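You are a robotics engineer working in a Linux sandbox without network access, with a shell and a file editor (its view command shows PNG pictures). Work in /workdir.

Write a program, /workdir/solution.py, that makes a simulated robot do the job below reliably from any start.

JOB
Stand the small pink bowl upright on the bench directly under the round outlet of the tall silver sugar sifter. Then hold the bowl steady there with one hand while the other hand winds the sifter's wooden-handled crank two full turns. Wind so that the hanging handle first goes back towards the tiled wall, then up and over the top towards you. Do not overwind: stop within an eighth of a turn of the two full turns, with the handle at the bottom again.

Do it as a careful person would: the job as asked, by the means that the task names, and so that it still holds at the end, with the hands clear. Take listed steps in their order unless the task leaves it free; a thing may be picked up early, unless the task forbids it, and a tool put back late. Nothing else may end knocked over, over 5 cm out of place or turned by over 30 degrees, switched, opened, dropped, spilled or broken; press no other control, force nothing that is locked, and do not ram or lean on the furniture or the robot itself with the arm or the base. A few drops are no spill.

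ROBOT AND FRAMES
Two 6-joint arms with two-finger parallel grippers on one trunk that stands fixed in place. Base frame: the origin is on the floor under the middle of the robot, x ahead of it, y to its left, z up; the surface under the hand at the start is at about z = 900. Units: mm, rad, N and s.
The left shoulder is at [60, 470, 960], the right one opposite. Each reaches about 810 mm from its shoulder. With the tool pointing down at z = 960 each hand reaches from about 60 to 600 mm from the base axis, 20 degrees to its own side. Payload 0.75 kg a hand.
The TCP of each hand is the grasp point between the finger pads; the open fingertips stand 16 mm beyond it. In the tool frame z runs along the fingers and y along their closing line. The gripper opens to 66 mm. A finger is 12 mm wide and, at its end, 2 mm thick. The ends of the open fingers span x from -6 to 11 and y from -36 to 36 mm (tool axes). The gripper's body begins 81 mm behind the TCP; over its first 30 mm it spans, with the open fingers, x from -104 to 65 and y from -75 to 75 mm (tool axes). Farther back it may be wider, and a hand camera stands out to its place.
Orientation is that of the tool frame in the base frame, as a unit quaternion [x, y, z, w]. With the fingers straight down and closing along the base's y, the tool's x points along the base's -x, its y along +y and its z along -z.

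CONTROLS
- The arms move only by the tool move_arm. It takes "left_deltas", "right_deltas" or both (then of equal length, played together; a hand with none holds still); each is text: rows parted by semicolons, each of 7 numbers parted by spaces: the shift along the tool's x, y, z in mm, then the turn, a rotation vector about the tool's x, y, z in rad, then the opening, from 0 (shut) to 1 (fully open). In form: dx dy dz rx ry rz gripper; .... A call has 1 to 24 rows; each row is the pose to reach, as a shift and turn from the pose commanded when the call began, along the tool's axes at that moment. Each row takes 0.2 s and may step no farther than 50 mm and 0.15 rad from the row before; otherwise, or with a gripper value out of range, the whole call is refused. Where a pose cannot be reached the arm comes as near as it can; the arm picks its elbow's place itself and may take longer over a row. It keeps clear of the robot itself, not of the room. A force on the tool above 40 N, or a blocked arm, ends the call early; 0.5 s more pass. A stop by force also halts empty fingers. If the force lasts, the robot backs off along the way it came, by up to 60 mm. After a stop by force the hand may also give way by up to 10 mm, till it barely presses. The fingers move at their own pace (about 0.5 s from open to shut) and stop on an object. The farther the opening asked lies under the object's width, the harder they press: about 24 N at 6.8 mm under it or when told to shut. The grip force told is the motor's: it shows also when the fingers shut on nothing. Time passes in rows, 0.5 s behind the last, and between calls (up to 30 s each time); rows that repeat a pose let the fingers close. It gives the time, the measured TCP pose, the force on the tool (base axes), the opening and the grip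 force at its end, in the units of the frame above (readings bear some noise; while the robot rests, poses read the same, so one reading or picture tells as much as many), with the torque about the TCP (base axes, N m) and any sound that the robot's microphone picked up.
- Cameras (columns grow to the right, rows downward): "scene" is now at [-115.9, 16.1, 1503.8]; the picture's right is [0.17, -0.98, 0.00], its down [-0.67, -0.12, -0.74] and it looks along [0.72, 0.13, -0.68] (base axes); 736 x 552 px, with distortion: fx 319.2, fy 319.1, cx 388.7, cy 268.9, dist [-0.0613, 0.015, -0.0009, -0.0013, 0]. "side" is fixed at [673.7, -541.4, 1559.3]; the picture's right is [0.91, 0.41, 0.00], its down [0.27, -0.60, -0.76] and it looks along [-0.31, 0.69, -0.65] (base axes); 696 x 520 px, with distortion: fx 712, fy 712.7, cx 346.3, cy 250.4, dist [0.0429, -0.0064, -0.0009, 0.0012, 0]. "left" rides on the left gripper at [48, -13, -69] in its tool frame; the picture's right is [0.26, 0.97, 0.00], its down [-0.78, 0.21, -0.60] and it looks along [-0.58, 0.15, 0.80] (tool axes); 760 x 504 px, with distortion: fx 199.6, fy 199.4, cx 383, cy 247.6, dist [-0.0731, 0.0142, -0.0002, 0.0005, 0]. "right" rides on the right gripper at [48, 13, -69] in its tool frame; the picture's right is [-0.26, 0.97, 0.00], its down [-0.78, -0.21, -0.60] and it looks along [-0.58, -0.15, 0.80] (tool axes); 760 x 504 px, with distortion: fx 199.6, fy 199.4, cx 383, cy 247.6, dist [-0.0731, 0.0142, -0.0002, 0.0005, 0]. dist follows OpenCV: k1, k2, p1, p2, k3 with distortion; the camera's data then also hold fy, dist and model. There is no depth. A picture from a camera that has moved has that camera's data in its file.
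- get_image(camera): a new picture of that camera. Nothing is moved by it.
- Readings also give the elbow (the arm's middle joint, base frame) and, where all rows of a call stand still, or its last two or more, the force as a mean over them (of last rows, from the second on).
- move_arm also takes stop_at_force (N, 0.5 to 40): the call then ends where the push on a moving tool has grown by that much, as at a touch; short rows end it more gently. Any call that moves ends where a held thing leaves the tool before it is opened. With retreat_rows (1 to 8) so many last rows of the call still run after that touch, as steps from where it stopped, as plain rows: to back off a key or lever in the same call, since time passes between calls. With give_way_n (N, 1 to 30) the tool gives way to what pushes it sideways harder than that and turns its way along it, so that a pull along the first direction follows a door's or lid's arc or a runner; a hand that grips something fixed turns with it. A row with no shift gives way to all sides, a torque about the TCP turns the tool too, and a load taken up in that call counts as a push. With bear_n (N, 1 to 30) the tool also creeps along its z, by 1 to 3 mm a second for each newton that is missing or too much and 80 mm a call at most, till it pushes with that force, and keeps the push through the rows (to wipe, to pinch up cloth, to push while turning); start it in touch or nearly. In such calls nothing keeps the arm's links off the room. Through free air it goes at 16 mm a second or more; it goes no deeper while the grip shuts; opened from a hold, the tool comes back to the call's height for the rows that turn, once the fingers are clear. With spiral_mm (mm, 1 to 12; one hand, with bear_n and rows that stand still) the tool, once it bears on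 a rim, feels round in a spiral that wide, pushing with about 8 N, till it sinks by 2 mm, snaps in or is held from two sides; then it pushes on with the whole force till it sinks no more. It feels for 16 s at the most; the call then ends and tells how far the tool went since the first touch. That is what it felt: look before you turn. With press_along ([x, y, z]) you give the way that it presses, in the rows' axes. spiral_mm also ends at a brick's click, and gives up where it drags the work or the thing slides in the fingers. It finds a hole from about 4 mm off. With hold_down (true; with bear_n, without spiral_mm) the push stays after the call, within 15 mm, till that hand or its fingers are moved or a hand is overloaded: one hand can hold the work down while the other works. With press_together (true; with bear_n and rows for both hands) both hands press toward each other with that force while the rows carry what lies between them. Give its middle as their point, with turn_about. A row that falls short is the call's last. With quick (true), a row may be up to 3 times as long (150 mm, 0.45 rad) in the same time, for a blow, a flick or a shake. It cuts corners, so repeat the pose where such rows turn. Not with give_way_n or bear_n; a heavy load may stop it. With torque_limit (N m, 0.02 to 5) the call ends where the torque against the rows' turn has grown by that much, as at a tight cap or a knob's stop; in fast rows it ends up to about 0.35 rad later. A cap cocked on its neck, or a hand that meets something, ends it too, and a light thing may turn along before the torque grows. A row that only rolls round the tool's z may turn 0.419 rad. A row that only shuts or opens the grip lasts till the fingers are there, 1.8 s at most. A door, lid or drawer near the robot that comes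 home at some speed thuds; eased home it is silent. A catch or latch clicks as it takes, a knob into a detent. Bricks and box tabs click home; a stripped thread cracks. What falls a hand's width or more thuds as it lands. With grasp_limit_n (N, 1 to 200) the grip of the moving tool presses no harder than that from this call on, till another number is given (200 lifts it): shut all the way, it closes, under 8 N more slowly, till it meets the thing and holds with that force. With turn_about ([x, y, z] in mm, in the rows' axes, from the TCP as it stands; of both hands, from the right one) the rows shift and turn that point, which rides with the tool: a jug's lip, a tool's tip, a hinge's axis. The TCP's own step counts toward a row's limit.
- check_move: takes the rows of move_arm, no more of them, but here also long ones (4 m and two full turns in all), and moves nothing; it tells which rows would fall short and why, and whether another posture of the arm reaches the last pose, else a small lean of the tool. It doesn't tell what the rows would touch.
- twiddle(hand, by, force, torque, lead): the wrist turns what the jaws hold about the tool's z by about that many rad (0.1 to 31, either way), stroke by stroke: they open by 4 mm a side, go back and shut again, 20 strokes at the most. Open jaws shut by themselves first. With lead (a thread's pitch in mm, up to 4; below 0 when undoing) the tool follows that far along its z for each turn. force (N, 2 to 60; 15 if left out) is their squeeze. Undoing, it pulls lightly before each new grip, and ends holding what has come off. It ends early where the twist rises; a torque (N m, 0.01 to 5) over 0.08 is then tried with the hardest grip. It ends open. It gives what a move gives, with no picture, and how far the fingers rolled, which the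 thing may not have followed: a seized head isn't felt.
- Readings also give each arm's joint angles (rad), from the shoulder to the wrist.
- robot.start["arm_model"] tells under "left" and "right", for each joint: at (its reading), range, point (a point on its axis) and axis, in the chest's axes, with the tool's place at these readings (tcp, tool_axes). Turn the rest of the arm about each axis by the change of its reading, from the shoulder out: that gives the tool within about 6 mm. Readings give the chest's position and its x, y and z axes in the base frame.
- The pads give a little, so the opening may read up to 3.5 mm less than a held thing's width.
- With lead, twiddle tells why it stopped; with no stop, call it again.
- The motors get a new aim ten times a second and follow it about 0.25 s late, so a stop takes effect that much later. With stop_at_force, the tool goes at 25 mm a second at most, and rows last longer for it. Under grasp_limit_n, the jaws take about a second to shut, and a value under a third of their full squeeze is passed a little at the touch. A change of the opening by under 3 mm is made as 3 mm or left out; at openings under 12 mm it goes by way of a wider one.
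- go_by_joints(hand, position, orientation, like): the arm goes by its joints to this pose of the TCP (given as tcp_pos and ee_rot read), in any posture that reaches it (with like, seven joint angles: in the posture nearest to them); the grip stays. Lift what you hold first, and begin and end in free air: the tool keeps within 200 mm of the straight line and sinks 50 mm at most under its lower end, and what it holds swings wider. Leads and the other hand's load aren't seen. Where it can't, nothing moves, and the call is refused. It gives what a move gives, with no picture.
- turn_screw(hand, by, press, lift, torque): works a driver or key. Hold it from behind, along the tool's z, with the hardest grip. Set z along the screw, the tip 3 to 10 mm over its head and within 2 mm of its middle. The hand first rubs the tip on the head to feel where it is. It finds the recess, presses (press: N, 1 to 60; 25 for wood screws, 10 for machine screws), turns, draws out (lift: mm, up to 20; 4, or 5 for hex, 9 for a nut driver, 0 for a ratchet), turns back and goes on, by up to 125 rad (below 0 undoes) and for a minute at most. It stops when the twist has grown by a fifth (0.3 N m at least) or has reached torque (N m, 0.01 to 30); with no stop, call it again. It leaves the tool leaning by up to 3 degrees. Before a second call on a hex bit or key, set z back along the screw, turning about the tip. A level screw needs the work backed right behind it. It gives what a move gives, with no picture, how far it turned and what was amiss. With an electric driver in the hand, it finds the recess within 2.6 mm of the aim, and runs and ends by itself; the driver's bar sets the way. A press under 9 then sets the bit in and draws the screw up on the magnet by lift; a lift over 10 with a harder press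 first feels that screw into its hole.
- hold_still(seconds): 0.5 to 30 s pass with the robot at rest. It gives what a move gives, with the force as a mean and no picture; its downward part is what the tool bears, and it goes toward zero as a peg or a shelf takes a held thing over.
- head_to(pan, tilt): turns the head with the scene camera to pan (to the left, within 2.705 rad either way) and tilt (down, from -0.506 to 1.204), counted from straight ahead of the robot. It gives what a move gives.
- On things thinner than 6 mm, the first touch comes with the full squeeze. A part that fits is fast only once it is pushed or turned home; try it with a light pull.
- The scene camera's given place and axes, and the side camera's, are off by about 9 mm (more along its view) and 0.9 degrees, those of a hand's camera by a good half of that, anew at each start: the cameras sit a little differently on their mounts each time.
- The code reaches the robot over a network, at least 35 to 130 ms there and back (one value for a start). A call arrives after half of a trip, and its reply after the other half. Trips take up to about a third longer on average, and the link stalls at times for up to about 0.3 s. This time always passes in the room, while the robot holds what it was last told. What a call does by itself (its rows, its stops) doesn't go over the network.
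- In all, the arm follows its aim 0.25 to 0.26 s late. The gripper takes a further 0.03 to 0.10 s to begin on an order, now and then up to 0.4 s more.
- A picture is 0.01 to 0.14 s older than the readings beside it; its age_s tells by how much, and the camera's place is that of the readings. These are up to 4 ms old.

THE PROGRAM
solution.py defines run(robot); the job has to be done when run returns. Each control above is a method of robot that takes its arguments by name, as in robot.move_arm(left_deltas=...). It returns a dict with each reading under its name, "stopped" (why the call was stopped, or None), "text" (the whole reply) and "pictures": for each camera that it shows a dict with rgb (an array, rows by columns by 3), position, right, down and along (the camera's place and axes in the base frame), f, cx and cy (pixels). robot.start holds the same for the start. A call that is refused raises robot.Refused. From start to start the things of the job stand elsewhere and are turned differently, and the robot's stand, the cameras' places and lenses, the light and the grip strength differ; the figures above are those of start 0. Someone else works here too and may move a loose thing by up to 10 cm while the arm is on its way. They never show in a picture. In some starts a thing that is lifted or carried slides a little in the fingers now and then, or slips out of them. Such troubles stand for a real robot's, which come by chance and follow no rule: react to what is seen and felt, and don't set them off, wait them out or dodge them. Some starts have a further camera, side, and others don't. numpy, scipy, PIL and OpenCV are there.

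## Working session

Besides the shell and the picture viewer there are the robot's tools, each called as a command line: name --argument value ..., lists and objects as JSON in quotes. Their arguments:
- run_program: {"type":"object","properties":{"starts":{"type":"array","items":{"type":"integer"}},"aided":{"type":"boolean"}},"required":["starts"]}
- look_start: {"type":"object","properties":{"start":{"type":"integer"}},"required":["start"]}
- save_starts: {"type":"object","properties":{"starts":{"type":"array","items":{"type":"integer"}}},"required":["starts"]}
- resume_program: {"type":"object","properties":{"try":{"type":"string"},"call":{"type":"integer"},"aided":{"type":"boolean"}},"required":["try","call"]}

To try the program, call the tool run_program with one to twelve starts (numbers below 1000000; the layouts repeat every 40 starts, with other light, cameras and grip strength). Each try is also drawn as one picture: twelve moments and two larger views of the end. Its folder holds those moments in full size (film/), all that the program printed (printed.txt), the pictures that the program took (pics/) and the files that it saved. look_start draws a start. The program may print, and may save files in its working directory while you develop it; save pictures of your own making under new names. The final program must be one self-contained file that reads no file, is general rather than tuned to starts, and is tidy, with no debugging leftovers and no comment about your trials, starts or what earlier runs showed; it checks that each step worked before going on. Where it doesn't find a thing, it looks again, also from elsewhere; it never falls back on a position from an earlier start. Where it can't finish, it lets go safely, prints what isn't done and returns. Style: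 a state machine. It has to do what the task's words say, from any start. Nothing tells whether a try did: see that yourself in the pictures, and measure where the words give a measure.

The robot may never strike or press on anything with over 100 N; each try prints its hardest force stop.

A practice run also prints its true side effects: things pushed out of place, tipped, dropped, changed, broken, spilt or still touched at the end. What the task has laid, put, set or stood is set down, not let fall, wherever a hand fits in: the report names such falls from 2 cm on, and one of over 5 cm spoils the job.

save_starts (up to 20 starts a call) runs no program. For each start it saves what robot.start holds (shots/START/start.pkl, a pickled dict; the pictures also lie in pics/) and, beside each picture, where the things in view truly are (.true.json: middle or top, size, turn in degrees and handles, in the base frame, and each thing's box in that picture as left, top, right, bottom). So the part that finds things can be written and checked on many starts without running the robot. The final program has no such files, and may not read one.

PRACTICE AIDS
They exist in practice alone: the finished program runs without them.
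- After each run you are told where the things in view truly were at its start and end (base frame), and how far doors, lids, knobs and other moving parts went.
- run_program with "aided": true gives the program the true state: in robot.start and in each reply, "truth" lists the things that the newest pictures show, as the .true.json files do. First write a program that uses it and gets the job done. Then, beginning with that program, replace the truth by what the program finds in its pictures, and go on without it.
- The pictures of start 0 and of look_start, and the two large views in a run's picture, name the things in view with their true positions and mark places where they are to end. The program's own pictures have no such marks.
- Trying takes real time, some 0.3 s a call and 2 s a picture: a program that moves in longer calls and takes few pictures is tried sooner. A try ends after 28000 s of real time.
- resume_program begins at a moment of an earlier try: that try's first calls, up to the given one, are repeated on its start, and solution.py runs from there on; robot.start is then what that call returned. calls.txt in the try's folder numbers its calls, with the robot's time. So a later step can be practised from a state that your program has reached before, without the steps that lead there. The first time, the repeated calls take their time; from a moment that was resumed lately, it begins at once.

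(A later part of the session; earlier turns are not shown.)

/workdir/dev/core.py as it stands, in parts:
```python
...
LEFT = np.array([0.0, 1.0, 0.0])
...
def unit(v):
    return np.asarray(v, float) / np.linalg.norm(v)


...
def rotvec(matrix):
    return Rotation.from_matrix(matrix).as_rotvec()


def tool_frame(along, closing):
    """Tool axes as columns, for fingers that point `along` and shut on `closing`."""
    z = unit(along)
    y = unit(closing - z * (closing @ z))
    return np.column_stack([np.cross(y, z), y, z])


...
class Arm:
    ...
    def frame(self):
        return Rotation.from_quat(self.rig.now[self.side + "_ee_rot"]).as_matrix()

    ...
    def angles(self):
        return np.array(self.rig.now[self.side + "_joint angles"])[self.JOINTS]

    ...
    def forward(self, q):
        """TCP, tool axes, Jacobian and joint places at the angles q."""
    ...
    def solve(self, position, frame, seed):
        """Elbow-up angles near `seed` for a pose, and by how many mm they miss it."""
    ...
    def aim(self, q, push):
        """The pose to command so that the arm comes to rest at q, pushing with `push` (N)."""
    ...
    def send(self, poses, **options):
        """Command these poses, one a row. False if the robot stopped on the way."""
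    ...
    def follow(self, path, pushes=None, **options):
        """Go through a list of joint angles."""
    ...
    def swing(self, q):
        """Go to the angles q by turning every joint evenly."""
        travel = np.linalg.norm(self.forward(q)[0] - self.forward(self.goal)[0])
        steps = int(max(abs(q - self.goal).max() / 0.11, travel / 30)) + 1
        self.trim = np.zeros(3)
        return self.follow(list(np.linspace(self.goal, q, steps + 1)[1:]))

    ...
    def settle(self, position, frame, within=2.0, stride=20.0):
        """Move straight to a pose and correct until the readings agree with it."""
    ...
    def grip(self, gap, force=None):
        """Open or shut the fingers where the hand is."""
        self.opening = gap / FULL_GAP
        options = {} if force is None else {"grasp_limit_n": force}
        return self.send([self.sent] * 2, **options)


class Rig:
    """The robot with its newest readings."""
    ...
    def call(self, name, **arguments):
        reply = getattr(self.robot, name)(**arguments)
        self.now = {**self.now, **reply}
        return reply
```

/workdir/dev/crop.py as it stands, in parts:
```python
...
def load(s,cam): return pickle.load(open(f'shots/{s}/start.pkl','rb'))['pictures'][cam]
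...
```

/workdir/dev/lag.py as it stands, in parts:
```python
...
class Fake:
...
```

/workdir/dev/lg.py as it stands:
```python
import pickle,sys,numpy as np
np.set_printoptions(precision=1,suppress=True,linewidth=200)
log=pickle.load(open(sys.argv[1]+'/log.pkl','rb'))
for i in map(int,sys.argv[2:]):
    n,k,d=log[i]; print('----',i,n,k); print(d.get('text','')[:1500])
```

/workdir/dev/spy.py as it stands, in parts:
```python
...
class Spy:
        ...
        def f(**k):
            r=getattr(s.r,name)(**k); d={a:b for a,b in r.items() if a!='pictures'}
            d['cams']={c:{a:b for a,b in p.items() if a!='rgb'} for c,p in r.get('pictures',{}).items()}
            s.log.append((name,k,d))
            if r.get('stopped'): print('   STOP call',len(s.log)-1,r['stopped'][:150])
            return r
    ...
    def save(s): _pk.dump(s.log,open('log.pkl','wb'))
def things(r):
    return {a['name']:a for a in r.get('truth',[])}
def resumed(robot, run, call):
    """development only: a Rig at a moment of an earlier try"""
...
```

```bash
cd /workdir && cat runs/006_start12/solution.py | tail -50; cat runs/006_start12/printed.txt | cut -c1-220; python - <<'E'
import pickle
log=pickle.load(open('/workdir/runs/006_start12/log.pkl','rb')); print([ (n,list(d.keys())[:6]) for n,k,d in log[:4]])
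E
```

```text
    return {a['name']:a for a in t}
SH={'left':np.array([60,470,960.]),'right':np.array([60,-470,960.])}
def radial(h,p,roll,dp=0):
    d=np.array(p)-SH[h]
    return frame(np.degrees(np.arctan2(d[1],d[0])),-np.degrees(np.arctan2(d[2],np.hypot(d[0],d[1])))+dp,roll)
import numpy as np, pickle
from scipy.spatial.transform import Rotation as Rot
np.set_printoptions(precision=3, suppress=True, linewidth=220)
IDX=[0,1,3,4,5,6]
class Arm:
    def __init__(s,m,chest=(0,0,960)):
        s.at=np.array(m['at'])[IDX]; s.pt=np.array(m['point'])[IDX]+chest; s.ax=np.array(m['axis'])[IDX]
        s.ax/=np.linalg.norm(s.ax,axis=1)[:,None]
        s.tcp=np.array(m['tcp'])+chest; s.R=Rot.from_matrix(np.array(m['tool_axes']).T).as_matrix(); s.rng=np.array(m['range'])[IDX]
    def fk(s,q):
        R=np.eye(3); t=np.zeros(3); P=[];A=[]
        for i in range(6):
            p=R@s.pt[i]+t; a=R@s.ax[i]; P.append(p); A.append(a)
            Q=Rot.from_rotvec(a*(q[i]-s.at[i])).as_matrix(); R=Q@R; t=Q@(t-p)+p
        x=R@s.tcp+t; P=np.array(P); A=np.array(A)
        return x,R@s.R,np.vstack([np.cross(A,x-P).T,A.T]),P
    def ik(s,p,R,q):
        q=np.array(q,float)
        for _ in range(60):
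            x,Q,J,_P=s.fk(q); e=np.r_[p-x,200*Rot.from_matrix(R@Q.T).as_rotvec()]; J=J.copy(); J[3:]*=200
            d=np.linalg.solve(J.T@J+4*np.eye(6),J.T@e); q+=d*min(1,0.3/max(1e-9,abs(d).max()))
            if abs(d).max()<1e-6: break
        return q
def run(robot):
    b=Bot(robot); b.show=lambda *a,**k:None
    M=robot.start['arm_model']; pickle.dump(M,open('model.pkl','wb'))
    rng=np.random.default_rng(int(robot.start['left_tcp_pos'][0]*10))
    b.go('left',[330,260,1140],frame(-35,45))
    b.go('right',[330,-280,1140],frame(35,45))
    for h,sg in(('right',1),('left',-1)):
        A=Arm(M[h])
        def jmove(q1):
            q0=A.ik(b.cmd[h][0],b.cmd[h][1].as_matrix(),np.array(b.last[h+'_joint angles'])[IDX])
            n=int(np.ceil(max(abs(q1-q0).max()/0.08,np.linalg.norm(A.fk(q1)[0]-A.fk(q0)[0])/25)))
            b.path(h,[(A.fk(q0+(q1-q0)*i/n)[0],Rot.from_matrix(A.fk(q0+(q1-q0)*i/n)[1]),1) for i in range(1,n+1)])
            if b.last['stopped']: print(b.last['stopped']); b.cmd[h]=b.pose(h)
        def pose():
            az=np.radians(rng.uniform(8,22) if h=='right' else rng.uniform(10,30)); d=rng.uniform(450,750) if h=='right' else rng.uniform(400,500); z=rng.uniform(1100,1200) if h=='right' else rng.uniform(1060,1150)
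            p=np.array([60+d*np.cos(az),-470*sg+sg*d*np.sin(az),z])
            R=(radial(h,p,90,8) if h=='right' else frame(sg*np.degrees(az)-15,rng.uniform(30,45),170))
            return A.ik(p,R.as_matrix(),[az,0.3,1.5,0,-0.5,1.57] if h=='right' else [az,0,1.8,0.3,0.5,-2.7])
        for i in range(9):
            q=pose(); print(h,q); jmove(q)
            for k in range(3):
                q=q+rng.normal(0,0.03,6); jmove(q)
right [ 0.156  0.134  1.891 -0.002 -0.649  1.572]
right [ 0.27   0.644  1.039 -0.004 -0.236  1.574]
right [ 0.187 -0.051  2.046 -0.002 -0.722  1.571]
right [ 0.37  -0.008  2.167 -0.002 -0.777  1.571]
right [ 0.255  0.188  1.741 -0.002 -0.578  1.572]
right [ 0.277 -0.122  2.332 -0.002 -0.85   1.571]
right [ 0.331 -0.139  2.193 -0.002 -0.789  1.571]
right [ 0.378  0.194  1.831 -0.002 -0.621  1.572]
right [ 0.189  0.351  1.537 -0.002 -0.48   1.572]
left [ 0.066 -0.278  2.022  0.531  0.641 -3.68 ]
left [ 0.157 -0.071  1.793  0.545  0.611 -3.67 ]
left [ 0.271 -0.265  1.817  0.396  0.839 -3.517]
left [ 0.356 -0.141  1.761  0.446  0.736 -3.564]
left [ 0.167 -0.263  2.058  0.84   0.499 -3.969]
left [ 0.258 -0.306  2.013  0.447  0.719 -3.601]
left [ 0.352 -0.06   1.756  0.435  0.697 -3.569]
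left [ 0.144 -0.309  2.077  0.688  0.564 -3.828]
left [ 0.252 -0.145  1.941  0.691  0.526 -3.825]
[('go', ['left', 'right']), ('go', ['left', 'right']), ('move', ['left', 'right']), ('move', ['left', 'right'])]
```

```bash
cd /workdir && cat > dev/e5.py <<'E'
def crank_frame(arm,p,k,dip):
    d=p-arm.shoulder; e=np.arctan2(d[2],d[0])-np.radians(dip); c=np.sqrt(1-k*k)
    z=np.array([c*np.cos(e),k,c*np.sin(e)])
    return tool_frame(z,np.cross(z,LEFT))
def run(robot):
    spy,rig=resumed(robot,'008_start5',9)
    try: job(rig)
    finally: spy.save()
def job(rig):
    R=rig.right
    def show(tag):
        p=R.position-R.shoulder; u=unit(p); f=np.array(rig.now['right_force']); g=R.forward(R.goal)[0]
        print(tag,'reach %.1f'%np.linalg.norm(p),'radial %.0f perp %.0f'%(f@u,np.linalg.norm(f-u*(f@u))),'miss',R.position-g,'dq',np.round((R.angles-R.goal)*1000),'el %.2f'%R.angles[2])
    for C in (np.array([640,-50,1100.]),):
        far=C+85*unit((C-R.shoulder)*[1,0,1]); k=unit(far-R.shoulder)[1]
        def q_at(a,seed):
            a=np.radians(a); p=C+85*np.array([np.sin(a),0,-np.cos(a)])
            return R.solve(p,crank_frame(R,p,k,0),seed)[0]
        off=np.array([0.4,0,0,0,0,0]); q=q_at(0,[0.6,0.6,1.4,0,-0.5,1.5]); R.swing(q-off); show('start')
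        for a in range(0,360,20):
            path=[]
            for b in (a+7,a+13,a+20): q=q_at(b,q); path.append(q-off)
            R.follow(path); show(a+20)
    for el in (0.8,0.6,0.45,0.35,0.28,0.22,0.35,0.6):
        q=np.array([0.2,1.2-(el-0.197)*0.5+0.15,el,0,-(el-0.197)*0.5,1.57]); R.swing(q); show('el %.2f'%el)
    q=np.array([0.2,1.35,0.25,0,0,1.57]); R.swing(q); show('out')
    for i in range(4): q=q-[0,0.03,0,0,0,0]; R.follow([q]); show('lift')
E
cat dev/core.py dev/spy.py dev/e5.py > solution.py; python - <<'E'
import pickle,sys; sys.path.insert(0,'/workdir/dev')
from lag import *
log=pickle.load(open('/workdir/runs/008_start5/log.pkl','rb')); R=Rig(Fake(log[0][2])).right
for el in (0.8,0.45,0.22):
    q=np.array([0.2,1.2-(el-0.197)*0.5+0.15,el,0,-(el-0.197)*0.5,1.57]); print(R.forward(q)[0],R.forward(q)[1][:,2]*100)
print(R.forward(np.array([0.2,1.35,0.25,0,0,1.57]))[0],R.straight,R.limits)
E
```

```text
[ 822.4 -315.5  980.6] [98.  19.8  2.4]
[ 844.5 -311.1  980.1] [98.  19.8  2.4]
[ 849.3 -310.1  979.6] [98.  19.8  2.4]
[ 849.3 -310.1  953. ] 0.19607026384302984 [[-3.1  3.1]
 [-1.8  1.2]
 [ 0.   3.1]
 [-3.1  3.1]
 [-1.8  2.2]
 [-3.1  3.1]]
```

```bash
cd /workdir && sed -i 's/q=np.array(\[0.2,1.2-(el-0.197)\*0.5+0.15,el/q=np.array([0.4,1.19-(el-0.197)*0.5,el/; s/q=np.array(\[0.2,1.35,0.25,0,0,1.57\])/q=np.array([0.4,1.17,0.25,0,0,1.57])/; s/off=np.array(\[0.4,0,0,0,0,0\])/off=np.array([0.33,0,0,0,0,0])/' dev/e5.py && cat dev/core.py dev/spy.py dev/e5.py > solution.py
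```

```text
(no output)
```

resume_program --try "008_start5" --call 9 --aided true

```text
start 5: the program ran to its end; ended at 57 s after 32 calls; force stops 4, the hardest at 40 N; side effects: none; picture: runs/011_start5/film.png
truly, at the start (base frame, mm): small bowl middle [491.0, 74.0, 928.0], turned -132.0 degrees; sugar sifter stand top [590.0, 20.0, 900.0], turned 180.0 degrees; sugar sifter crank middle [590.0, -65.0, 1033.0], turned to 0.0 degrees (shut 0.0, open 360.0); plum pastry middle [369.0, 210.0, 915.0]; egg wash bowl middle [390.0, -200.0, 920.0], turned 180.0 degrees; chilled pie in its tin middle [512.0, -200.0, 915.0], turned 180.0 degrees; poppy seed mill crank middle [590.0, 345.0, 1033.0], turned to 0.0 degrees (shut 0.0, open 360.0)
truly, at the end (base frame, mm): small bowl middle [491.0, 74.0, 928.0], turned -132.0 degrees; sugar sifter stand top [590.0, 20.0, 900.0], turned 180.0 degrees; sugar sifter crank middle [590.0, -65.0, 1033.0], turned to 0.0 degrees (shut 0.0, open 360.0); plum pastry middle [369.0, 210.0, 915.0]; poppy seed mill crank middle [590.0, 345.0, 1033.0], turned to 0.0 degrees (shut 0.0, open 360.0); poppy seed tin lid middle [390.0, 570.0, 1010.0], turned -90.0 degrees; glazing brush middle [685.0, -210.0, 906.0], turned -90.0 degrees; poppy seed tin middle [390.0, 570.0, 950.0], turned -90.0 degrees; small steel bowl middle [590.0, 430.0, 930.0], turned 180.0 degrees; dough ball middle [710.0, -380.0, 919.0]; chilled pie in its tin middle [512.0, -200.0, 915.0], turned 180.0 degrees; dough ball middle [710.0, -500.0, 920.0]
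truly, parts that move: sugar sifter crank turns from 0 (shut) to 360 (open) degrees: 0 at the start, 0 to 0 on the way, 0 at the end; poppy seed mill crank turns from 0 (shut) to 360 (open) degrees: 0 at the start, 0 to 0 on the way, 0 at the end; nozzle drawer slides from 0 (shut) to 370 (open) mm: 0 at the start, 0 to 0 on the way, 0 at the end
 0. 0. 0. 0.] el 0.63
180 reach 751.8 radial 29 perp 8 miss [-1.8 -2.6 11.7] dq [-1. -8. -9.  6. -8. -8.] el 1.04
200 reach 727.0 radial 25 perp 7 miss [-2.7 -3.3 11.8] dq [ -2. -13.  -2.   1.  -7.  -5.] el 1.22
220 reach 703.1 radial 22 perp 7 miss [-2.7 -2.7 11.2] dq [ -3. -10.  -2.  -2. -19.  -5.] el 1.37
240 reach 683.9 radial 22 perp 8 miss [-1.3 -1.5 10.6] dq [ -0.  -7.  -8.   4. -14.  -8.] el 1.48
260 reach 669.9 radial 5 perp 5 miss [-0.1 -3.2 11.9] dq [ -5.  -8.  -9.  -5. -11.   0.] el 1.55
280 reach 664.4 radial 5 perp 5 miss [ 1.4 -3.1 10.9] dq [ -6.  -3. -12.  -6. -15.  -5.] el 1.58
300 reach 666.9 radial -19 perp 4 miss [ 0.8 -2.3 12.4] dq [ -3.  -9. -10.  -1.  -7.  -4.] el 1.56
320 reach 679.0 radial -19 perp 3 miss [ 1.5 -2.1 13.8] dq [ -4. -10. -11.  -6.  -8.  -3.] el 1.50
340 reach 696.6 radial -21 perp 4 miss [ 0.9 -2.9 14. ] dq [ -6. -13.  -7.  -4.  -6.   3.] el 1.41
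360 reach 719.7 radial -21 perp 4 miss [ 1.3 -3.2 14.3] dq [ -4. -10. -12.  10. -10. -10.] el 1.27
el 0.80 reach 777.8 radial -31 perp 4 miss [-1.9 -4.2 15.6] dq [ -4. -17.   1.  -2. -17.  -3.] el 0.80
el 0.60 reach 793.9 radial -37 perp 5 miss [-1.3 -3.5 16.4] dq [ -4. -11. -12. -12.  -8.   6.] el 0.59
el 0.45 reach 802.3 radial -32 perp 4 miss [-0.5 -3.6 17.7] dq [ -4.   7. -50. -14.  11.  10.] el 0.40
el 0.35 reach 805.4 radial -11 perp 5 miss [-0.7 -3.2 18. ] dq [  -4.   34. -106.  -21.   41.   15.] el 0.24
el 0.28 reach 805.6 radial -4 perp 3 miss [-1.6 -3.6 17.5] dq [ -4.   2. -43. -24.  11.  18.] el 0.24
el 0.22 reach 805.6 radial -3 perp 4 miss [-2.1 -3.8 17.6] dq [ -4. -28.  17. -24. -20.  18.] el 0.24
el 0.35 reach 804.3 radial 25 perp 9 miss [-0.7 -2.8 11.7] dq [ -2.   1. -20.  30.  -6. -39.] el 0.33
   STOP call 36 stopped in row 3 (right hand): the force on the tool passed its limit at 40 N (the readings are from after the stop); the commanded pose is now the me
el 0.60 reach 793.9 radial -27 perp 2 miss [-0.3  0.4 -0. ] dq [0. 0. 0. 0. 0. 0.] el 0.59
out reach 805.4 radial 0 perp 4 miss [-5.7 -3.7 35. ] dq [   0.  -36.  -11.  124.  -12. -120.] el 0.24
lift reach 804.6 radial 18 perp 27 miss [-7.  -4.2 32.9] dq [   0.  -70.   59.  145.  -31. -141.] el 0.31
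lift reach 804.3 radial 12 perp 10 miss [-6.7 -3.7 26.5] dq [  0. -63.  59.  66. -35. -62.] el 0.31
lift reach 804.5 radial 13 perp 20 miss [-8.7 -3.7 30.1] dq [   1.  -59.   45.  113.  -31. -111.] el 0.29
lift reach 805.2 radial -0 perp 8 miss [-7.5 -2.9 25. ] dq [   1.  -39.   19.  162.  -19. -162.] el 0.27
```

```bash
cd /workdir && cat runs/011_start5/printed.txt
```

```text
start reach 717.3 radial -22 perp 3 miss [-0.7 -0.8  0.9] dq [ -4.  -5.   7. -12.   1.  11.] el 1.29
20 reach 741.3 radial -25 perp 4 miss [-0.9 -0.6  1.6] dq [-1. -8.  8. -2.  4.  5.] el 1.12
40 reach 763.6 radial -28 perp 4 miss [-1.4  0.2  2.3] dq [ 0. -6.  8.  1. -5.  1.] el 0.94
60 reach 782.6 radial -34 perp 4 miss [-0.5 -0.4  2.5] dq [ 0. -5.  1. -3.  3.  8.] el 0.74
80 reach 794.4 radial -36 perp 4 miss [-1.2 -0.7  3. ] dq [ -1. -11.  15. -13.  -5.  14.] el 0.58
100 reach 801.9 radial -24 perp 2 miss [-4.9 -1.3 30. ] dq [ -0. -17. -43. -25.  23.  33.] el 0.41
   STOP call 16 stopped in row 3 (right hand): the force on the tool passed its limit at 40 N (the readings are from after the stop); the commanded pose is now the me
120 reach 799.0 radial -36 perp 4 miss [-0.1 -0.3 -0.1] dq [0. 0. 0. 0. 0. 0.] el 0.48
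   STOP call 17 stopped in row 3 (right hand): the force on the tool passed its limit at 40 N (the readings are from after the stop); the commanded pose is now the me
140 reach 797.4 radial -37 perp 4 miss [-0.1 -0.1 -0.5] dq [0. 0. 0. 0. 0. 0.] el 0.52
   STOP call 18 stopped in row 3 (right hand): the force on the tool passed its limit at 40 N (the readings are from after the stop); the commanded pose is now the me
160 reach 791.2 radial -33 perp 5 miss [-0.2  0.5  0.2] dq [0. 0. 0. 0. 0. 0.] el 0.63
180 reach 751.8 radial 29 perp 8 miss [-1.8 -2.6 11.7] dq [-1. -8. -9.  6. -8. -8.] el 1.04
200 reach 727.0 radial 25 perp 7 miss [-2.7 -3.3 11.8] dq [ -2. -13.  -2.   1.  -7.  -5.] el 1.22
220 reach 703.1 radial 22 perp 7 miss [-2.7 -2.7 11.2] dq [ -3. -10.  -2.  -2. -19.  -5.] el 1.37
240 reach 683.9 radial 22 perp 8 miss [-1.3 -1.5 10.6] dq [ -0.  -7.  -8.   4. -14.  -8.] el 1.48
260 reach 669.9 radial 5 perp 5 miss [-0.1 -3.2 11.9] dq [ -5.  -8.  -9.  -5. -11.   0.] el 1.55
280 reach 664.4 radial 5 perp 5 miss [ 1.4 -3.1 10.9] dq [ -6.  -3. -12.  -6. -15.  -5.] el 1.58
300 reach 666.9 radial -19 perp 4 miss [ 0.8 -2.3 12.4] dq [ -3.  -9. -10.  -1.  -7.  -4.] el 1.56
320 reach 679.0 radial -19 perp 3 miss [ 1.5 -2.1 13.8] dq [ -4. -10. -11.  -6.  -8.  -3.] el 1.50
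340 reach 696.6 radial -21 perp 4 miss [ 0.9 -2.9 14. ] dq [ -6. -13.  -7.  -4.  -6.   3.] el 1.41
360 reach 719.7 radial -21 perp 4 miss [ 1.3 -3.2 14.3] dq [ -4. -10. -12.  10. -10. -10.] el 1.27
el 0.80 reach 777.8 radial -31 perp 4 miss [-1.9 -4.2 15.6] dq [ -4. -17.   1.  -2. -17.  -3.] el 0.80
el 0.60 reach 793.9 radial -37 perp 5 miss [-1.3 -3.5 16.4] dq [ -4. -11. -12. -12.  -8.   6.] el 0.59
el 0.45 reach 802.3 radial -32 perp 4 miss [-0.5 -3.6 17.7] dq [ -4.   7. -50. -14.  11.  10.] el 0.40
el 0.35 reach 805.4 radial -11 perp 5 miss [-0.7 -3.2 18. ] dq [  -4.   34. -106.  -21.   41.   15.] el 0.24
el 0.28 reach 805.6 radial -4 perp 3 miss [-1.6 -3.6 17.5] dq [ -4.   2. -43. -24.  11.  18.] el 0.24
el 0.22 reach 805.6 radial -3 perp 4 miss [-2.1 -3.8 17.6] dq [ -4. -28.  17. -24. -20.  18.] el 0.24
el 0.35 reach 804.3 radial 25 perp 9 miss [-0.7 -2.8 11.7] dq [ -2.   1. -20.  30.  -6. -39.] el 0.33
   STOP call 36 stopped in row 3 (right hand): the force on the tool passed its limit at 40 N (the readings are from after the stop); the commanded pose is now the me
el 0.60 reach 793.9 radial -27 perp 2 miss [-0.3  0.4 -0. ] dq [0. 0. 0. 0. 0. 0.] el 0.59
out reach 805.4 radial 0 perp 4 miss [-5.7 -3.7 35. ] dq [   0.  -36.  -11.  124.  -12. -120.] el 0.24
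lift reach 804.6 radial 18 perp 27 miss [-7.  -4.2 32.9] dq [   0.  -70.   59.  145.  -31. -141.] el 0.31
lift reach 804.3 radial 12 perp 10 miss [-6.7 -3.7 26.5] dq [  0. -63.  59.  66. -35. -62.] el 0.31
lift reach 804.5 radial 13 perp 20 miss [-8.7 -3.7 30.1] dq [   1.  -59.   45.  113.  -31. -111.] el 0.29
lift reach 805.2 radial -0 perp 8 miss [-7.5 -2.9 25. ] dq [   1.  -39.   19.  162.  -19. -162.] el 0.27
```

```bash
cd /workdir && python - <<'E'
import pickle,sys; sys.path.insert(0,'/workdir/dev')
from lag import *
np.set_printoptions(precision=2,suppress=True,linewidth=200)
log=pickle.load(open('/workdir/runs/011_start5/log.pkl','rb')); rig=Rig(Fake(log[0][2])); R=rig.right
print(log[0][2]['arm_model']['right'])
for i,(n,k,d) in enumerate(log):
    if n!='move_arm' or 'right_deltas' not in k or i%2: continue
    rig.now={**rig.now,**d}; p,F,J,P=R.forward(R.angles); w=R.position-R.frame[:,2]*R.hand_length; c=np.array(d['chest position']); A=np.array(d['chest axes']).T
    sh=c+A@(R.shoulder-[0,0,960])
    print(i,R.angles[2],'tcp res',R.position-p,'wrist dist: read %.2f chest-corr %.2f model %.2f'%(np.linalg.norm(w-R.shoulder),np.linalg.norm(w-sh),np.linalg.norm(P[4]-R.shoulder)),c,rotvec(R.frame@F.T)*1000)
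E
```

```text
{'at': [1.04196, 0.20804, 0.0, 1.09973, 0.00052, 1.84743, 1.04144], 'range': [[-3.05433, 3.05433], [-1.81514, 1.22173], [0.0, 0.0], [0.03491, 3.10669], [-3.05433, 3.05433], [-1.8326, 2.19911], [-3.05433, 3.05433]], 'point': [[60.0, -470.0, -48.1], [60.0, -470.0, 0.0], [60.0, -470.0, 0.0], [120.7, -366.2, 281.2], [218.1, -199.5, 333.2], [266.8, -116.1, 359.2], [266.1, -117.3, 254.5]], 'axis': [[0.0, 0.0, 1.0], [-0.8634, 0.5046, 0.0], [0.0, 0.0, 0.0], [-0.8634, 0.5046, 0.0], [0.4872, 0.8337, 0.2599], [-0.8634, 0.5045, 0.0005], [-0.0073, -0.0116, -0.9999]], 'slides': [False, False, False, False, False, False, False], 'tcp': [265.4, -118.4, 159.5], 'tool_axes': [[-1.0, 0.0003, 0.0065], [0.0002, 0.9999, -0.0116], [-0.0065, -0.0116, -0.9999]]}
10 1.286 tcp res [-0.11  0.68  0.53] wrist dist: read 518.17 chest-corr 518.07 model 518.06 [  0.1  -0.  960. ] [-1.21 -1.61  2.46]
12 0.942 tcp res [-0.4   0.49  0.6 ] wrist dist: read 563.95 chest-corr 563.85 model 564.15 [  0.1  -0.  960. ] [ 0.5  -1.14  1.25]
14 0.579 tcp res [-0.1   0.25  0.18] wrist dist: read 594.72 chest-corr 594.62 model 594.73 [  0.1  -0.  960. ] [ 0.34 -0.3  -0.69]
16 0.485 tcp res [-0.14 -0.34 -0.05] wrist dist: read 599.26 chest-corr 599.17 model 599.49 [  0.1  -0.  960. ] [ 0.61 -0.57  0.9 ]
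18 0.632 tcp res [-0.2   0.47  0.24] wrist dist: read 591.45 chest-corr 591.35 model 591.46 [  0.1  -0.  960. ] [-0.75  0.67  2.61]
20 1.222 tcp res [-0.08 -0.72  0.96] wrist dist: read 527.88 chest-corr 527.79 model 527.84 [  0.1  -0.  960. ] [ 0.92 -0.93 -1.67]
22 1.475 tcp res [-0.02  0.29 -0.19] wrist dist: read 486.10 chest-corr 486.01 model 486.12 [  0.1  -0.  960. ] [1.47 1.21 2.66]
24 1.576 tcp res [-0.2   0.43  0.5 ] wrist dist: read 467.34 chest-corr 467.25 model 467.25 [  0.1  -0.  960. ] [-0.71 -0.35  0.23]
26 1.503 tcp res [ 0.21 -0.08  0.42] wrist dist: read 481.21 chest-corr 481.12 model 481.01 [  0.1  -0.  960. ] [ 1.09 -0.29  1.17]
28 1.267 tcp res [-0.31  0.35 -0.27] wrist dist: read 520.79 chest-corr 520.69 model 521.02 [  0.1  -0.  960. ] [-1.84  2.42  0.91]
30 0.588 tcp res [ 0.06 -0.11 -0.  ] wrist dist: read 594.21 chest-corr 594.12 model 594.20 [  0.1  -0.  960. ] [ 0.68  0.35 -0.86]
32 0.244 tcp res [-0.16  0.31  0.4 ] wrist dist: read 605.68 chest-corr 605.59 model 605.62 [  0.1  -0.  960. ] [ 2.2  -2.3  -0.21]
34 0.237 tcp res [ 0.15  0.41 -0.39] wrist dist: read 605.88 chest-corr 605.79 model 605.67 [  0.1  -0.  960. ] [-0.14 -0.74 -0.4 ]
36 0.586 tcp res [-0.3   0.4  -0.03] wrist dist: read 594.20 chest-corr 594.11 model 594.32 [  0.1  -0.  960. ] [-0.53 -0.24  0.88]
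38 0.309 tcp res [-0.02 -0.23  0.86] wrist dist: read 604.92 chest-corr 604.83 model 604.83 [  0.1  -0.  960. ] [ 2.17 -3.13  0.26]
40 0.295 tcp res [-0.31 -0.17  0.25] wrist dist: read 604.79 chest-corr 604.70 model 605.06 [  0.1  -0.  960. ] [ 1.81 -0.3   0.96]
```

```bash
cd /workdir && cat > dev/wind0.py <<'E'
def posture(arm, position, q):
    """Waist, shoulder, wrist and roll for a TCP place, with the closing line square to the handle."""
    q, free = np.array(q, float), [0, 1, 4, 5]
    for _ in range(30):
        tcp, axes, jacobian, _ = arm.forward(q)
        rows = np.vstack([jacobian[:3], 200 * np.cross(jacobian[3:].T, axes[:, 1])[:, 1]])[:, free]
        miss = np.r_[position - tcp, -200 * axes[1, 1]]
        step = np.linalg.solve(rows.T @ rows + 9 * np.eye(4), rows.T @ miss)
        q[free] += step * min(1.0, 0.3 / (abs(step).max() + 1e-9))
        q[4] = max(q[4], 0.12)
        if np.linalg.norm(miss) < 0.05:
            break
    return q
def park(arm, distance, roll, wrist=0.2):
    for elbow in np.arange(1.2, arm.straight + 0.08, -0.01):
        q = np.array([0.6, 0.6, elbow, roll, wrist, 1.57])
        if np.linalg.norm(arm.forward(q)[0] - arm.shoulder) >= distance:
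            break
    return q
E
python - <<'E'
import pickle,sys; sys.path.insert(0,'/workdir/dev')
from lag import *
exec(open('/workdir/dev/wind0.py').read())
np.set_printoptions(precision=2,suppress=True,linewidth=200)
log=pickle.load(open('/workdir/runs/011_start5/log.pkl','rb')); rig=Rig(Fake(log[0][2])); R=rig.right
for S in ([590,20,900],[640,70,900]):
  for roll in (0.0,0.45,-0.45):
    S=np.array(S,float); C=S+[0,-112,200]; far=C+85*unit((C-R.shoulder)*[1,0,1])
    q=park(R,np.linalg.norm(far-R.shoulder),roll); q[4]=1.0; print(S,'roll',roll,'far',np.linalg.norm(far-R.shoulder))
    for a in range(0,360,45):
        t=np.radians(a); H=C+85*np.array([np.sin(t),0,-np.cos(t)]); q=posture(R,H,q); p,F,_,_=R.forward(q)
        print(a,q,'miss %.1f'%np.linalg.norm(p-H),'z',F[:,2],'pitch %.0f'%np.degrees(np.arctan2(F[2,2],F[0,2])),'cam',np.round(p+F@[70,13,-60]-S),'body',np.round(p+F@[65,0,-81]-S))
E
```

```text
[590.  20. 900.] roll 0.0 far 737.344539790663
0 [0.62 0.62 0.95 0.   0.88 2.07] miss 0.0 z [ 0.52  0.37 -0.77] pitch -56 cam [-35. -69. 190.] body [-56. -82. 197.]
45 [0.57 0.66 0.95 0.   0.52 1.9 ] miss 0.0 z [ 0.71  0.46 -0.53] pitch -37 cam [ -0. -77. 201.] body [-21. -91. 201.]
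90 [0.55 0.65 0.95 0.   0.24 1.73] miss 0.0 z [ 0.82  0.5  -0.27] pitch -18 cam [  6. -82. 239.] body [-13. -97. 232.]
135 [0.57 0.55 0.95 0.   0.31 1.72] miss 0.0 z [ 0.82  0.52 -0.23] pitch -16 cam [-21. -84. 297.] body [-39. -99. 288.]
180 [0.62 0.42 0.95 0.   0.64 1.87] miss 0.0 z [ 0.74  0.52 -0.43] pitch -30 cam [-69. -84. 340.] body [-89. -99. 337.]
225 [0.68 0.37 0.95 0.   0.98 2.06] miss 0.0 z [ 0.58  0.47 -0.67] pitch -49 cam [-107.  -78.  333.] body [-127.  -92.  337.]
270 [0.7  0.43 0.95 0.   1.18 2.19] miss 0.0 z [ 0.42  0.36 -0.83] pitch -63 cam [-110.  -68.  278.] body [-130.  -80.  288.]
315 [0.68 0.54 0.95 0.   1.13 2.18] miss 0.0 z [ 0.39  0.31 -0.87] pitch -66 cam [-81. -64. 217.] body [-100.  -76.  229.]
[590.  20. 900.] roll 0.45 far 737.344539790663
0 [0.52 0.64 0.96 0.45 0.89 1.76] miss 0.0 z [ 0.36  0.59 -0.72] pitch -63 cam [-29. -91. 201.] body [ -47. -108.  208.]
45 [0.51 0.67 0.96 0.45 0.53 1.49] miss 0.0 z [ 0.62  0.6  -0.5 ] pitch -39 cam [ -2. -92. 206.] body [ -21. -108.  205.]
90 [0.52 0.65 0.96 0.45 0.23 1.28] miss 0.0 z [ 0.78  0.57 -0.25] pitch -18 cam [  4. -88. 239.] body [ -14. -105.  231.]
135 [0.53 0.55 0.96 0.45 0.31 1.28] miss 0.0 z [ 0.77  0.6  -0.21] pitch -16 cam [-23. -92. 297.] body [ -40. -109.  288.]
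180 [0.54 0.43 0.96 0.45 0.66 1.49] miss 0.0 z [ 0.62  0.68 -0.39] pitch -32 cam [ -70. -101.  345.] body [ -87. -119.  341.]
225 [0.56 0.38 0.96 0.45 1.   1.81] miss 0.0 z [ 0.4   0.68 -0.62] pitch -57 cam [ -99. -101.  344.] body [-116. -119.  347.]
270 [0.57 0.45 0.96 0.45 1.2  2.  ] miss 0.0 z [ 0.2   0.61 -0.77] pitch -75 cam [-95. -93. 291.] body [-111. -109.  300.]
315 [0.55 0.56 0.96 0.45 1.16 1.96] miss 0.0 z [ 0.18  0.57 -0.8 ] pitch -78 cam [-67. -89. 230.] body [ -82. -105.  241.]
[590.  20. 900.] roll -0.45 far 737.344539790663
0 [ 0.72  0.64  0.96 -0.45  0.89  2.4 ] miss 0.0 z [ 0.68  0.15 -0.72] pitch -47 cam [-38. -52. 175.] body [-62. -60. 180.]
45 [ 0.63  0.67  0.96 -0.45  0.53  2.29] miss 0.0 z [ 0.8   0.32 -0.5 ] pitch -32 cam [  0. -65. 193.] body [-22. -76. 192.]
90 [ 0.58  0.65  0.96 -0.45  0.23  2.16] miss 0.0 z [ 0.86  0.44 -0.25] pitch -16 cam [  7. -76. 236.] body [-12. -89. 228.]
135 [ 0.61  0.55  0.96 -0.45  0.31  2.14] miss 0.0 z [ 0.87  0.44 -0.21] pitch -14 cam [-19. -76. 293.] body [-38. -90. 284.]
180 [ 0.7   0.43  0.96 -0.45  0.66  2.22] miss 0.0 z [ 0.84  0.36 -0.39] pitch -25 cam [-68. -69. 331.] body [-90. -81. 327.]
225 [ 0.8   0.38  0.96 -0.45  1.    2.34] miss 0.0 z [ 0.75  0.24 -0.62] pitch -40 cam [-110.  -59.  318.] body [-133.  -69.  320.]
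270 [ 0.84  0.45  0.96 -0.45  1.2   2.43] miss 0.0 z [ 0.63  0.1  -0.77] pitch -51 cam [-117.  -48.  260.] body [-140.  -55.  267.]
315 [ 0.81  0.56  0.96 -0.45  1.16  2.45] miss 0.0 z [ 0.6   0.05 -0.8 ] pitch -53 cam [-87. -45. 198.] body [-110.  -51.  207.]
[640.  70. 900.] roll 0.0 far 804.8032275867804
0 [0.64 1.01 0.28 0.   1.03 2.04] miss 0.0 z [ 0.59  0.43 -0.68] pitch -49 cam [-45. -75. 187.] body [-66. -89. 191.]
45 [0.59 1.07 0.28 0.   0.6  1.82] miss 0.0 z [ 0.77  0.51 -0.38] pitch -26 cam [-13. -83. 190.] body [-32. -98. 185.]
90 [0.57 1.12 0.28 0.   0.12 1.54] miss 0.3 z [0.84 0.54 0.05] pitch 4 cam [ -4. -85. 207.] body [ -18. -101.  193.]
135 [0.59 0.99 0.28 0.   0.31 1.58] miss 0.0 z [ 0.83  0.56 -0.01] pitch -1 cam [-28. -87. 275.] body [ -43. -103.  262.]
180 [0.64 0.83 0.28 0.   0.78 1.8 ] miss 0.0 z [ 0.76  0.56 -0.32] pitch -23 cam [-77. -88. 332.] body [ -95. -104.  325.]
225 [0.69 0.78 0.28 0.   1.16 2.03] miss 0.0 z [ 0.62  0.51 -0.6 ] pitch -44 cam [-114.  -82.  330.] body [-134.  -97.  332.]
270 [0.71 0.82 0.28 0.   1.36 2.16] miss 0.0 z [ 0.48  0.41 -0.78] pitch -58 cam [-118.  -73.  278.] body [-138.  -86.  286.]
315 [0.69 0.92 0.28 0.   1.31 2.16] miss 0.0 z [ 0.46  0.37 -0.81] pitch -60 cam [-89. -70. 218.] body [-109.  -82.  226.]
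[640.  70. 900.] roll 0.45 far 804.8032275867804
0 [0.53 1.03 0.28 0.45 1.03 1.8 ] miss 0.0 z [ 0.41  0.67 -0.62] pitch -57 cam [ -40. -101.  198.] body [ -57. -118.  201.]
45 [0.53 1.09 0.28 0.45 0.61 1.43] miss 0.0 z [ 0.66  0.67 -0.34] pitch -27 cam [ -15. -100.  193.] body [ -32. -118.  187.]
90 [0.56 1.12 0.28 0.45 0.12 1.08] miss 0.0 z [0.82 0.57 0.06] pitch 4 cam [ -5. -89. 206.] body [ -18. -105.  192.]
135 [0.55 1.   0.28 0.45 0.32 1.14] miss 0.0 z [0.77 0.64 0.  ] pitch 0 cam [-31. -96. 273.] body [ -44. -113.  259.]
180 [0.55 0.85 0.28 0.45 0.79 1.47] miss 0.0 z [ 0.61  0.74 -0.28] pitch -24 cam [ -79. -109.  335.] body [ -94. -128.  327.]
225 [0.57 0.8  0.28 0.45 1.16 1.87] miss 0.0 z [ 0.41  0.73 -0.54] pitch -53 cam [-105. -109.  342.] body [-122. -127.  342.]
270 [0.58 0.85 0.28 0.45 1.36 2.08] miss 0.0 z [ 0.24  0.67 -0.71] pitch -71 cam [-102. -100.  291.] body [-118. -117.  298.]
315 [0.56 0.95 0.28 0.45 1.31 2.04] miss 0.0 z [ 0.23  0.64 -0.73] pitch -73 cam [-75. -97. 231.] body [ -91. -114.  239.]
[640.  70. 900.] roll -0.45 far 804.8032275867804
0 [ 0.74  1.03  0.28 -0.45  1.03  2.29] miss 0.0 z [ 0.76  0.19 -0.62] pitch -39 cam [-48. -55. 171.] body [-71. -64. 173.]
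45 [ 0.65  1.09  0.28 -0.45  0.61  2.18] miss 0.0 z [ 0.87  0.35 -0.34] pitch -21 cam [-11. -68. 181.] body [-32. -80. 176.]
90 [ 0.59  1.12  0.28 -0.45  0.12  1.98] miss 0.0 z [0.86 0.51 0.06] pitch 4 cam [ -3. -82. 207.] body [-17. -97. 193.]
135 [ 0.62  1.    0.28 -0.45  0.32  2.  ] miss 0.0 z [0.88 0.47 0.  ] pitch 0 cam [-26. -78. 273.] body [-42. -93. 260.]
180 [ 0.72  0.85  0.28 -0.45  0.79  2.11] miss 0.0 z [ 0.89  0.37 -0.28] pitch -17 cam [-74. -69. 322.] body [-95. -81. 315.]
225 [ 0.81  0.8   0.28 -0.45  1.16  2.22] miss 0.0 z [ 0.8   0.26 -0.54] pitch -34 cam [-116.  -60.  313.] body [-139.  -70.  313.]
270 [ 0.84  0.85  0.28 -0.45  1.36  2.3 ] miss 0.0 z [ 0.69  0.14 -0.71] pitch -46 cam [-124.  -51.  258.] body [-147.  -59.  264.]
315 [ 0.81  0.95  0.28 -0.45  1.31  2.33] miss 0.0 z [ 0.67  0.1  -0.73] pitch -47 cam [-96. -48. 198.] body [-119.  -55.  204.]
```

```bash
cd /workdir && cat > dev/e5.py <<'E'
def run(robot):
    spy,rig=resumed(robot,'008_start5',37)
    try: job(rig)
    finally: spy.save()
def job(rig):
    R=rig.right; S=np.array([590,20,900.])
    def crank():
        return things(rig.call('get_image',camera='right')).get('sugar sifter crank',{}).get('now',np.nan)
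    C=S+[0,-108,200]; far=C+85*unit((C-R.shoulder)*[1,0,1])
    def at(a): a=np.radians(a); return C+85*np.array([np.sin(a),0,-np.cos(a)])
    q=park(R,np.linalg.norm(far-R.shoulder)+8,0.4); q[4]=1; q=posture(R,at(0),q); base=q.copy(); p,fr=R.forward(q)[:2]
    R.opening=50/66
    R.swing(R.solve(p-fr[:,2]*70+[0,-40,0],fr,q)[0]); R.settle(p-fr[:,2]*45,fr); crank()
    R.settle(p+fr[:,2]*4,fr,stride=10); crank(); R.grip(0,5); R.send([R.sent]*3); print('gap',R.gap,crank())
    th=0; F=7.0
    for it in range(20):
        to=th+20; aa=np.linspace(th,to,4)[1:]
        R.goal=posture(R,at(th),base); poses=[]
        for a in aa:
            q=posture(R,at(a),base); R.way=np.where(abs(q-R.goal)>5e-4,np.sign(q-R.goal),R.way); R.way[2]=R.way[1]; R.goal=q
            t=np.array([np.cos(np.radians(a)),0,np.sin(np.radians(a))]); poses.append(R.aim(q,F*t))
        ok=R.send(poses)
        d=R.position-C; a=np.degrees(np.arctan2(d[0],-d[2])); th+=(a-th+180)%360-180
        c=crank(); h=at(c)-R.position; u=unit(R.frame[:,2]*[1,0,1])
        J=R.forward(R.goal)[2][:3]; ct=((J.T@t)**2*R.YIELD).sum()/1000
        print('to %.0f got %.0f true %.0f F %.1f ct %.1f rho %.0f dy %.0f'%(to,th,c,F,ct,np.hypot(d[0],d[2])-85,d[1]),'handle along %.0f across %.0f'%(h@u,h@R.frame[:,1]),'f',np.round(rig.now['right_force']),R.gap,'dq',np.round((R.angles-q)*1000))
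        if not ok: break
        F=np.clip(F+0.4*np.radians(to-th)*85/(ct+0.5),0,15)
E
cat dev/core.py dev/spy.py dev/wind0.py dev/e5.py > solution.py
```

```text
(no output)
```

resume_program --try "008_start5" --call 37 --aided true

```text
start 5: the program ran to its end; ended at 57 s after 20 calls; force stops 1, the hardest at 40 N; side effects: pink bowl is still touched; sifter crank is still touched; picture: runs/012_start5/film.png
truly, at the start (base frame, mm): small bowl middle [491.0, 74.0, 928.0], turned -132.0 degrees; sugar sifter stand top [590.0, 20.0, 900.0], turned 180.0 degrees; sugar sifter crank middle [590.0, -65.0, 1033.0], turned to 0.0 degrees (shut 0.0, open 360.0); plum pastry middle [369.0, 210.0, 915.0]; egg wash bowl middle [390.0, -200.0, 920.0], turned 180.0 degrees; chilled pie in its tin middle [512.0, -200.0, 915.0], turned 180.0 degrees; poppy seed mill crank middle [590.0, 345.0, 1033.0], turned to 0.0 degrees (shut 0.0, open 360.0)
truly, at the end (base frame, mm): small bowl middle [598.0, 17.0, 935.0], turned -114.0 degrees; sugar sifter stand top [590.0, 20.0, 900.0], turned 180.0 degrees; sugar sifter crank middle [656.0, -65.0, 1089.0], turned to 80.4 degrees (shut 0.0, open 360.0); glazing brush middle [685.0, -210.0, 906.0], turned -90.0 degrees; chilled pie in its tin middle [512.0, -200.0, 915.0], turned 180.0 degrees; plum pastry middle [369.0, 210.0, 915.0]; poppy seed mill crank middle [590.0, 345.0, 1033.0], turned to 0.0 degrees (shut 0.0, open 360.0); egg wash bowl middle [390.0, -200.0, 920.0], turned 180.0 degrees; dough ball middle [710.0, -380.0, 919.0]; small steel bowl middle [590.0, 430.0, 930.0], turned 180.0 degrees; dough ball middle [710.0, -500.0, 920.0]
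truly, parts that move: sugar sifter crank turns from 0 (shut) to 360 (open) degrees: 0 at the start, -0.4 to 80.6 on the way, 80.4 at the end; poppy seed mill crank turns from 0 (shut) to 360 (open) degrees: 0 at the start, 0 to 0 on the way, 0 at the end; nozzle drawer slides from 0 (shut) to 370 (open) mm: 0 at the start, 0 to 0 on the way, 0 at the end
gap 21.2 -0.4
to 20 got 19 true 17 F 7.0 ct 1.7 rho 4 dy 2 handle along -5 across -2 f [-22.  -6.  -7.] 20.9 dq [ 5.  9. -5. -6.  1.  3.]
to 39 got 38 true 36 F 7.4 ct 2.5 rho 5 dy 0 handle along -5 across -2 f [-6.  0. -5.] 21.1 dq [ 1.  6.  0. -6. -7.  0.]
to 58 got 56 true 54 F 7.6 ct 3.6 rho 6 dy -2 handle along -6 across -2 f [-0.  0. -6.] 21.2 dq [ -2.   9.   4.  -9. -13.  12.]
to 76 got 75 true 75 F 7.9 ct 4.4 rho 7 dy -3 handle along -7 across -1 f [ 19.   9. -17.] 21.0 dq [ -7.  16. -12.  10. -16. -14.]
   STOP call 56 stopped in row 3 (right hand): the force on the tool passed its limit at 40 N (the readings are from after the stop); the commanded pose is now the me
to 95 got 81 true 80 F 8.0 ct 4.8 rho 8 dy -2 handle along -7 across -2 f [ 0.  1. -1.] 20.9 dq [ -8.  38. -16.   3.  16.  36.]
```

```bash
cd /workdir && cat runs/012_start5/printed.txt
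```

```text
gap 21.2 -0.4
to 20 got 19 true 17 F 7.0 ct 1.7 rho 4 dy 2 handle along -5 across -2 f [-22.  -6.  -7.] 20.9 dq [ 5.  9. -5. -6.  1.  3.]
to 39 got 38 true 36 F 7.4 ct 2.5 rho 5 dy 0 handle along -5 across -2 f [-6.  0. -5.] 21.1 dq [ 1.  6.  0. -6. -7.  0.]
to 58 got 56 true 54 F 7.6 ct 3.6 rho 6 dy -2 handle along -6 across -2 f [-0.  0. -6.] 21.2 dq [ -2.   9.   4.  -9. -13.  12.]
to 76 got 75 true 75 F 7.9 ct 4.4 rho 7 dy -3 handle along -7 across -1 f [ 19.   9. -17.] 21.0 dq [ -7.  16. -12.  10. -16. -14.]
   STOP call 56 stopped in row 3 (right hand): the force on the tool passed its limit at 40 N (the readings are from after the stop); the commanded pose is now the me
to 95 got 81 true 80 F 8.0 ct 4.8 rho 8 dy -2 handle along -7 across -2 f [ 0.  1. -1.] 20.9 dq [ -8.  38. -16.   3.  16.  36.]
```

```bash
cd /workdir && python dev/lag.py runs/012_start5 right 38 100; python dev/lg.py runs/012_start5 54 56 | grep -v left_ | cut -c1-300
```

```text
38 q [ 40.8  40.3 115.7  46.6  99.1 170.5] lag [  1.2   0.6 -26.    8.6  13.2  -6.1] tau [-0.8 -1.8 -6.   0.8 -4.   0. ] moved [   43.   712. -1279.   750.  1590.   -94.] 
39 q [ 49.6  54.5  98.8  41.9  98.6 179.8] lag [  6.3  -7.9 -13.4  -7.6  -9.6  11.8] tau [-0.7 -2.1 -6.2  0.6 -4.9 -0. ] moved [  88.  142. -169.  -47.   -5.   93.] 
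41 q [ 52.9  68.6  86.   40.   96.  182.7] lag [  3.4 -14.5  -1.4  -0.9 -15.4   4.5] tau [-1.6 -1.8 -6.   0.2 -5.2 -0. ] moved [  33.  141. -128.  -19.  -26.   29.] 
42 q [ 53.2  67.2  89.5  39.6  93.7 183.4] lag [  1.5 -51.   -0.6   2.   -4.6  -3.2] tau [2.9 0.8 6.2 0.  5.3 0. ] moved [  3. -14.  35.  -4. -23.   7.] 
43 q [ 53.2  67.9  87.3  39.4  95.1 183.4] lag [ -0.1 -11.5  -8.7   4.3   1.3  -3.1] tau [-2.  -3.1 -6.9  0.3 -5.1 -0. ] moved [  0.   7. -22.  -2.  14.   0.] 
45 q [ 53.2  68.6  86.2  39.4  95.8 183.8] lag [ -0.3 -16.8  -0.    5.2  -4.3  -7. ] tau [-1.3  1.3 -3.6 -0.1 -3.9 -0. ] moved [  0.   7. -11.   0.   7.   4.] 
46 q [ 53.2  68.6  86.2  39.4  95.8 183.8] lag [ -0.3 -16.8  -0.    5.2  -4.3  -7. ] tau [-2.   1.4 -3.6 -0.2 -3.9  0. ] moved [0. 0. 0. 0. 0. 0.] 
48 q [ 52.2  69.5  88.5  39.4  79.9 172.1] lag [-22.8 -24.   -3.7  -1.2 -23.7  -1.8] tau [-5.2 -3.8 -6.4 -0.5 -4.7 -0.1] moved [ -10.    9.   23.    0. -159. -117.] 
50 q [ 51.3  70.3  89.   39.4  64.2 160.9] lag [-17.  -32.8  -8.8   4.9 -20.1   0.9] tau [-2.7 -3.3 -3.1 -0.  -1.9  0.1] moved [  -9.    8.    5.    0. -157. -112.] 
52 q [ 51.1  70.7  89.4  39.1  49.  151.5] lag [ -2.5 -42.3 -13.    7.5 -17.4  -8.9] tau [-0.3 -5.  -3.5  0.2 -1.5 -0.1] moved [  -2.    4.    4.   -3. -152.  -94.] 
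54 q [ 51.   70.7  87.8  41.   37.2 140.5] lag [   6.1 -107.3  -21.8   -5.9  -12.    12.3] tau [  1.9 -14.4  -6.3   0.6  -0.9  -0. ] moved [  -1.    0.  -16.   19. -118. -110.] 
56 q [ 51.5  70.7  87.4  40.3  33.  139.3] lag [0. 0. 0. 0. 0. 0.] tau [-0.4 -0.2  0.1  0.1  0.3  0.1] moved [  5.   0.  -4.  -7. -42. -12.] S
---- 54 move_arm {'right_deltas': '8.6158 22.4192 -13.2164 -0.0520 0.0099 -0.0183 0.0000; 17.2317 44.8383 -26.4329 -0.1040 0.0198 -0.0367 0.0000; 20.0993 55.6610 -29.6261 -0.1519 0.0187 -0.0691 0.0000; 23.4919 65.7912 -33.4915 -0.1955 0.0175 -0.0987 0.0000'}
time_s: 55.4
right_tcp_pos: [678.8, -90.9, 1076.0]
right_ee_rot: [0.457, 0.682, 0.543, 0.178]
right_force: [19.4, 9.0, -16.6]
right_ft_torque: [0.09, -0.12, -0.07]
right_finger_gap: 21.0
right_gripper_force: 4.6
right_joint angles: [0.51, 0.707, 0.0, 0.878, 0.41, 0.372, 1.405]
right_elbow: [269.0, -353.0, 1150.0]
right joints allow a turn about the tool's z of: [1.571, -4.363]
chest position: [0.1, -0.0, 960.0]
chest axes: [[1.0, 0.0, 0.0], [0.0, 1.0, 0.0], [0.0, 0.0, 1.0]]
head pan, tilt: [0.08, 0.648]
---- 56 move_arm {'right_deltas': '2.6836 9.5962 -2.3435 -0.0348 -0.0000 -0.0238 0.0000; 6.1212 19.2272 -5.4201 -0.0675 0.0006 -0.0468 0.0000; 10.3372 27.8760 -9.0702 -0.0930 0.0029 -0.0654 0.0000'}
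time_s: 56.6
right_tcp_pos: [681.5, -89.6, 1085.0]
right_ee_rot: [0.447, 0.674, 0.555, 0.195]
right_force: [0.1, 1.0, -0.7]
right_ft_torque: [0.07, -0.37, -0.18]
right_finger_gap: 20.9
right_gripper_force: 3.9
right_joint angles: [0.515, 0.707, 0.0, 0.874, 0.403, 0.33, 1.393]
right_elbow: [269.2, -352.0, 1150.1]
right joints allow a turn about the tool's z of: [1.571, -4.363]
chest position: [0.1, -0.0, 960.0]
chest axes: [[1.0, 0.0, 0.0], [0.0, 1.0, -0.0001], [0.0, 0.0001, 1.0]]
head pan, tilt: [0.08, 0.648]
stops so far: 1, the hardest at 40 N
stopped in row 3 (right hand): the force on the tool passed its limit at 40 N (the readings are from after the stop); the commanded pose is now the measured one
```

```bash
cd /workdir && cat > dev/e5.py <<'E'
def run(robot):
    spy,rig=resumed(robot,'008_start5',43)
    try: job(rig)
    finally: spy.save()
def job(rig):
    R=rig.right
    def crank():
        return things(rig.call('get_image',camera='right')).get('sugar sifter crank',{}).get('now')
    def lead(q,l,n=3):
        qc=q+np.array(l)/1000; ok=R.send([R.forward(qc)[:2]]*n); J=R.forward(R.angles)[2].copy(); J[:3]/=1000
        w=np.r_[rig.now['right_force'],rig.now['right_ft_torque']]
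        print(l,'moved',np.round((R.angles-q)*1000)[[1,2,4]],'lag',np.round((qc-R.angles)*1000)[[1,2,4]],'f',np.round(w[:3]),'tau',(-J.T@w)[[1,2,4]],R.position,R.gap); return ok
    R.grip(30); R.grip(30); q=R.angles
    for s,e,w in ((35,5,7),(45,5,7),(55,5,7),(65,5,7),(75,5,7),(85,10,7),(95,10,7),(105,15,7),(120,15,7),(135,20,7),(150,20,7),(165,25,7),(180,25,7)):
        if not lead(q,[0,-s,-e,0,-w,0]): break
    print(crank())
E
cat dev/core.py dev/spy.py dev/wind0.py dev/e5.py > solution.py
```

```text
(no output)
```

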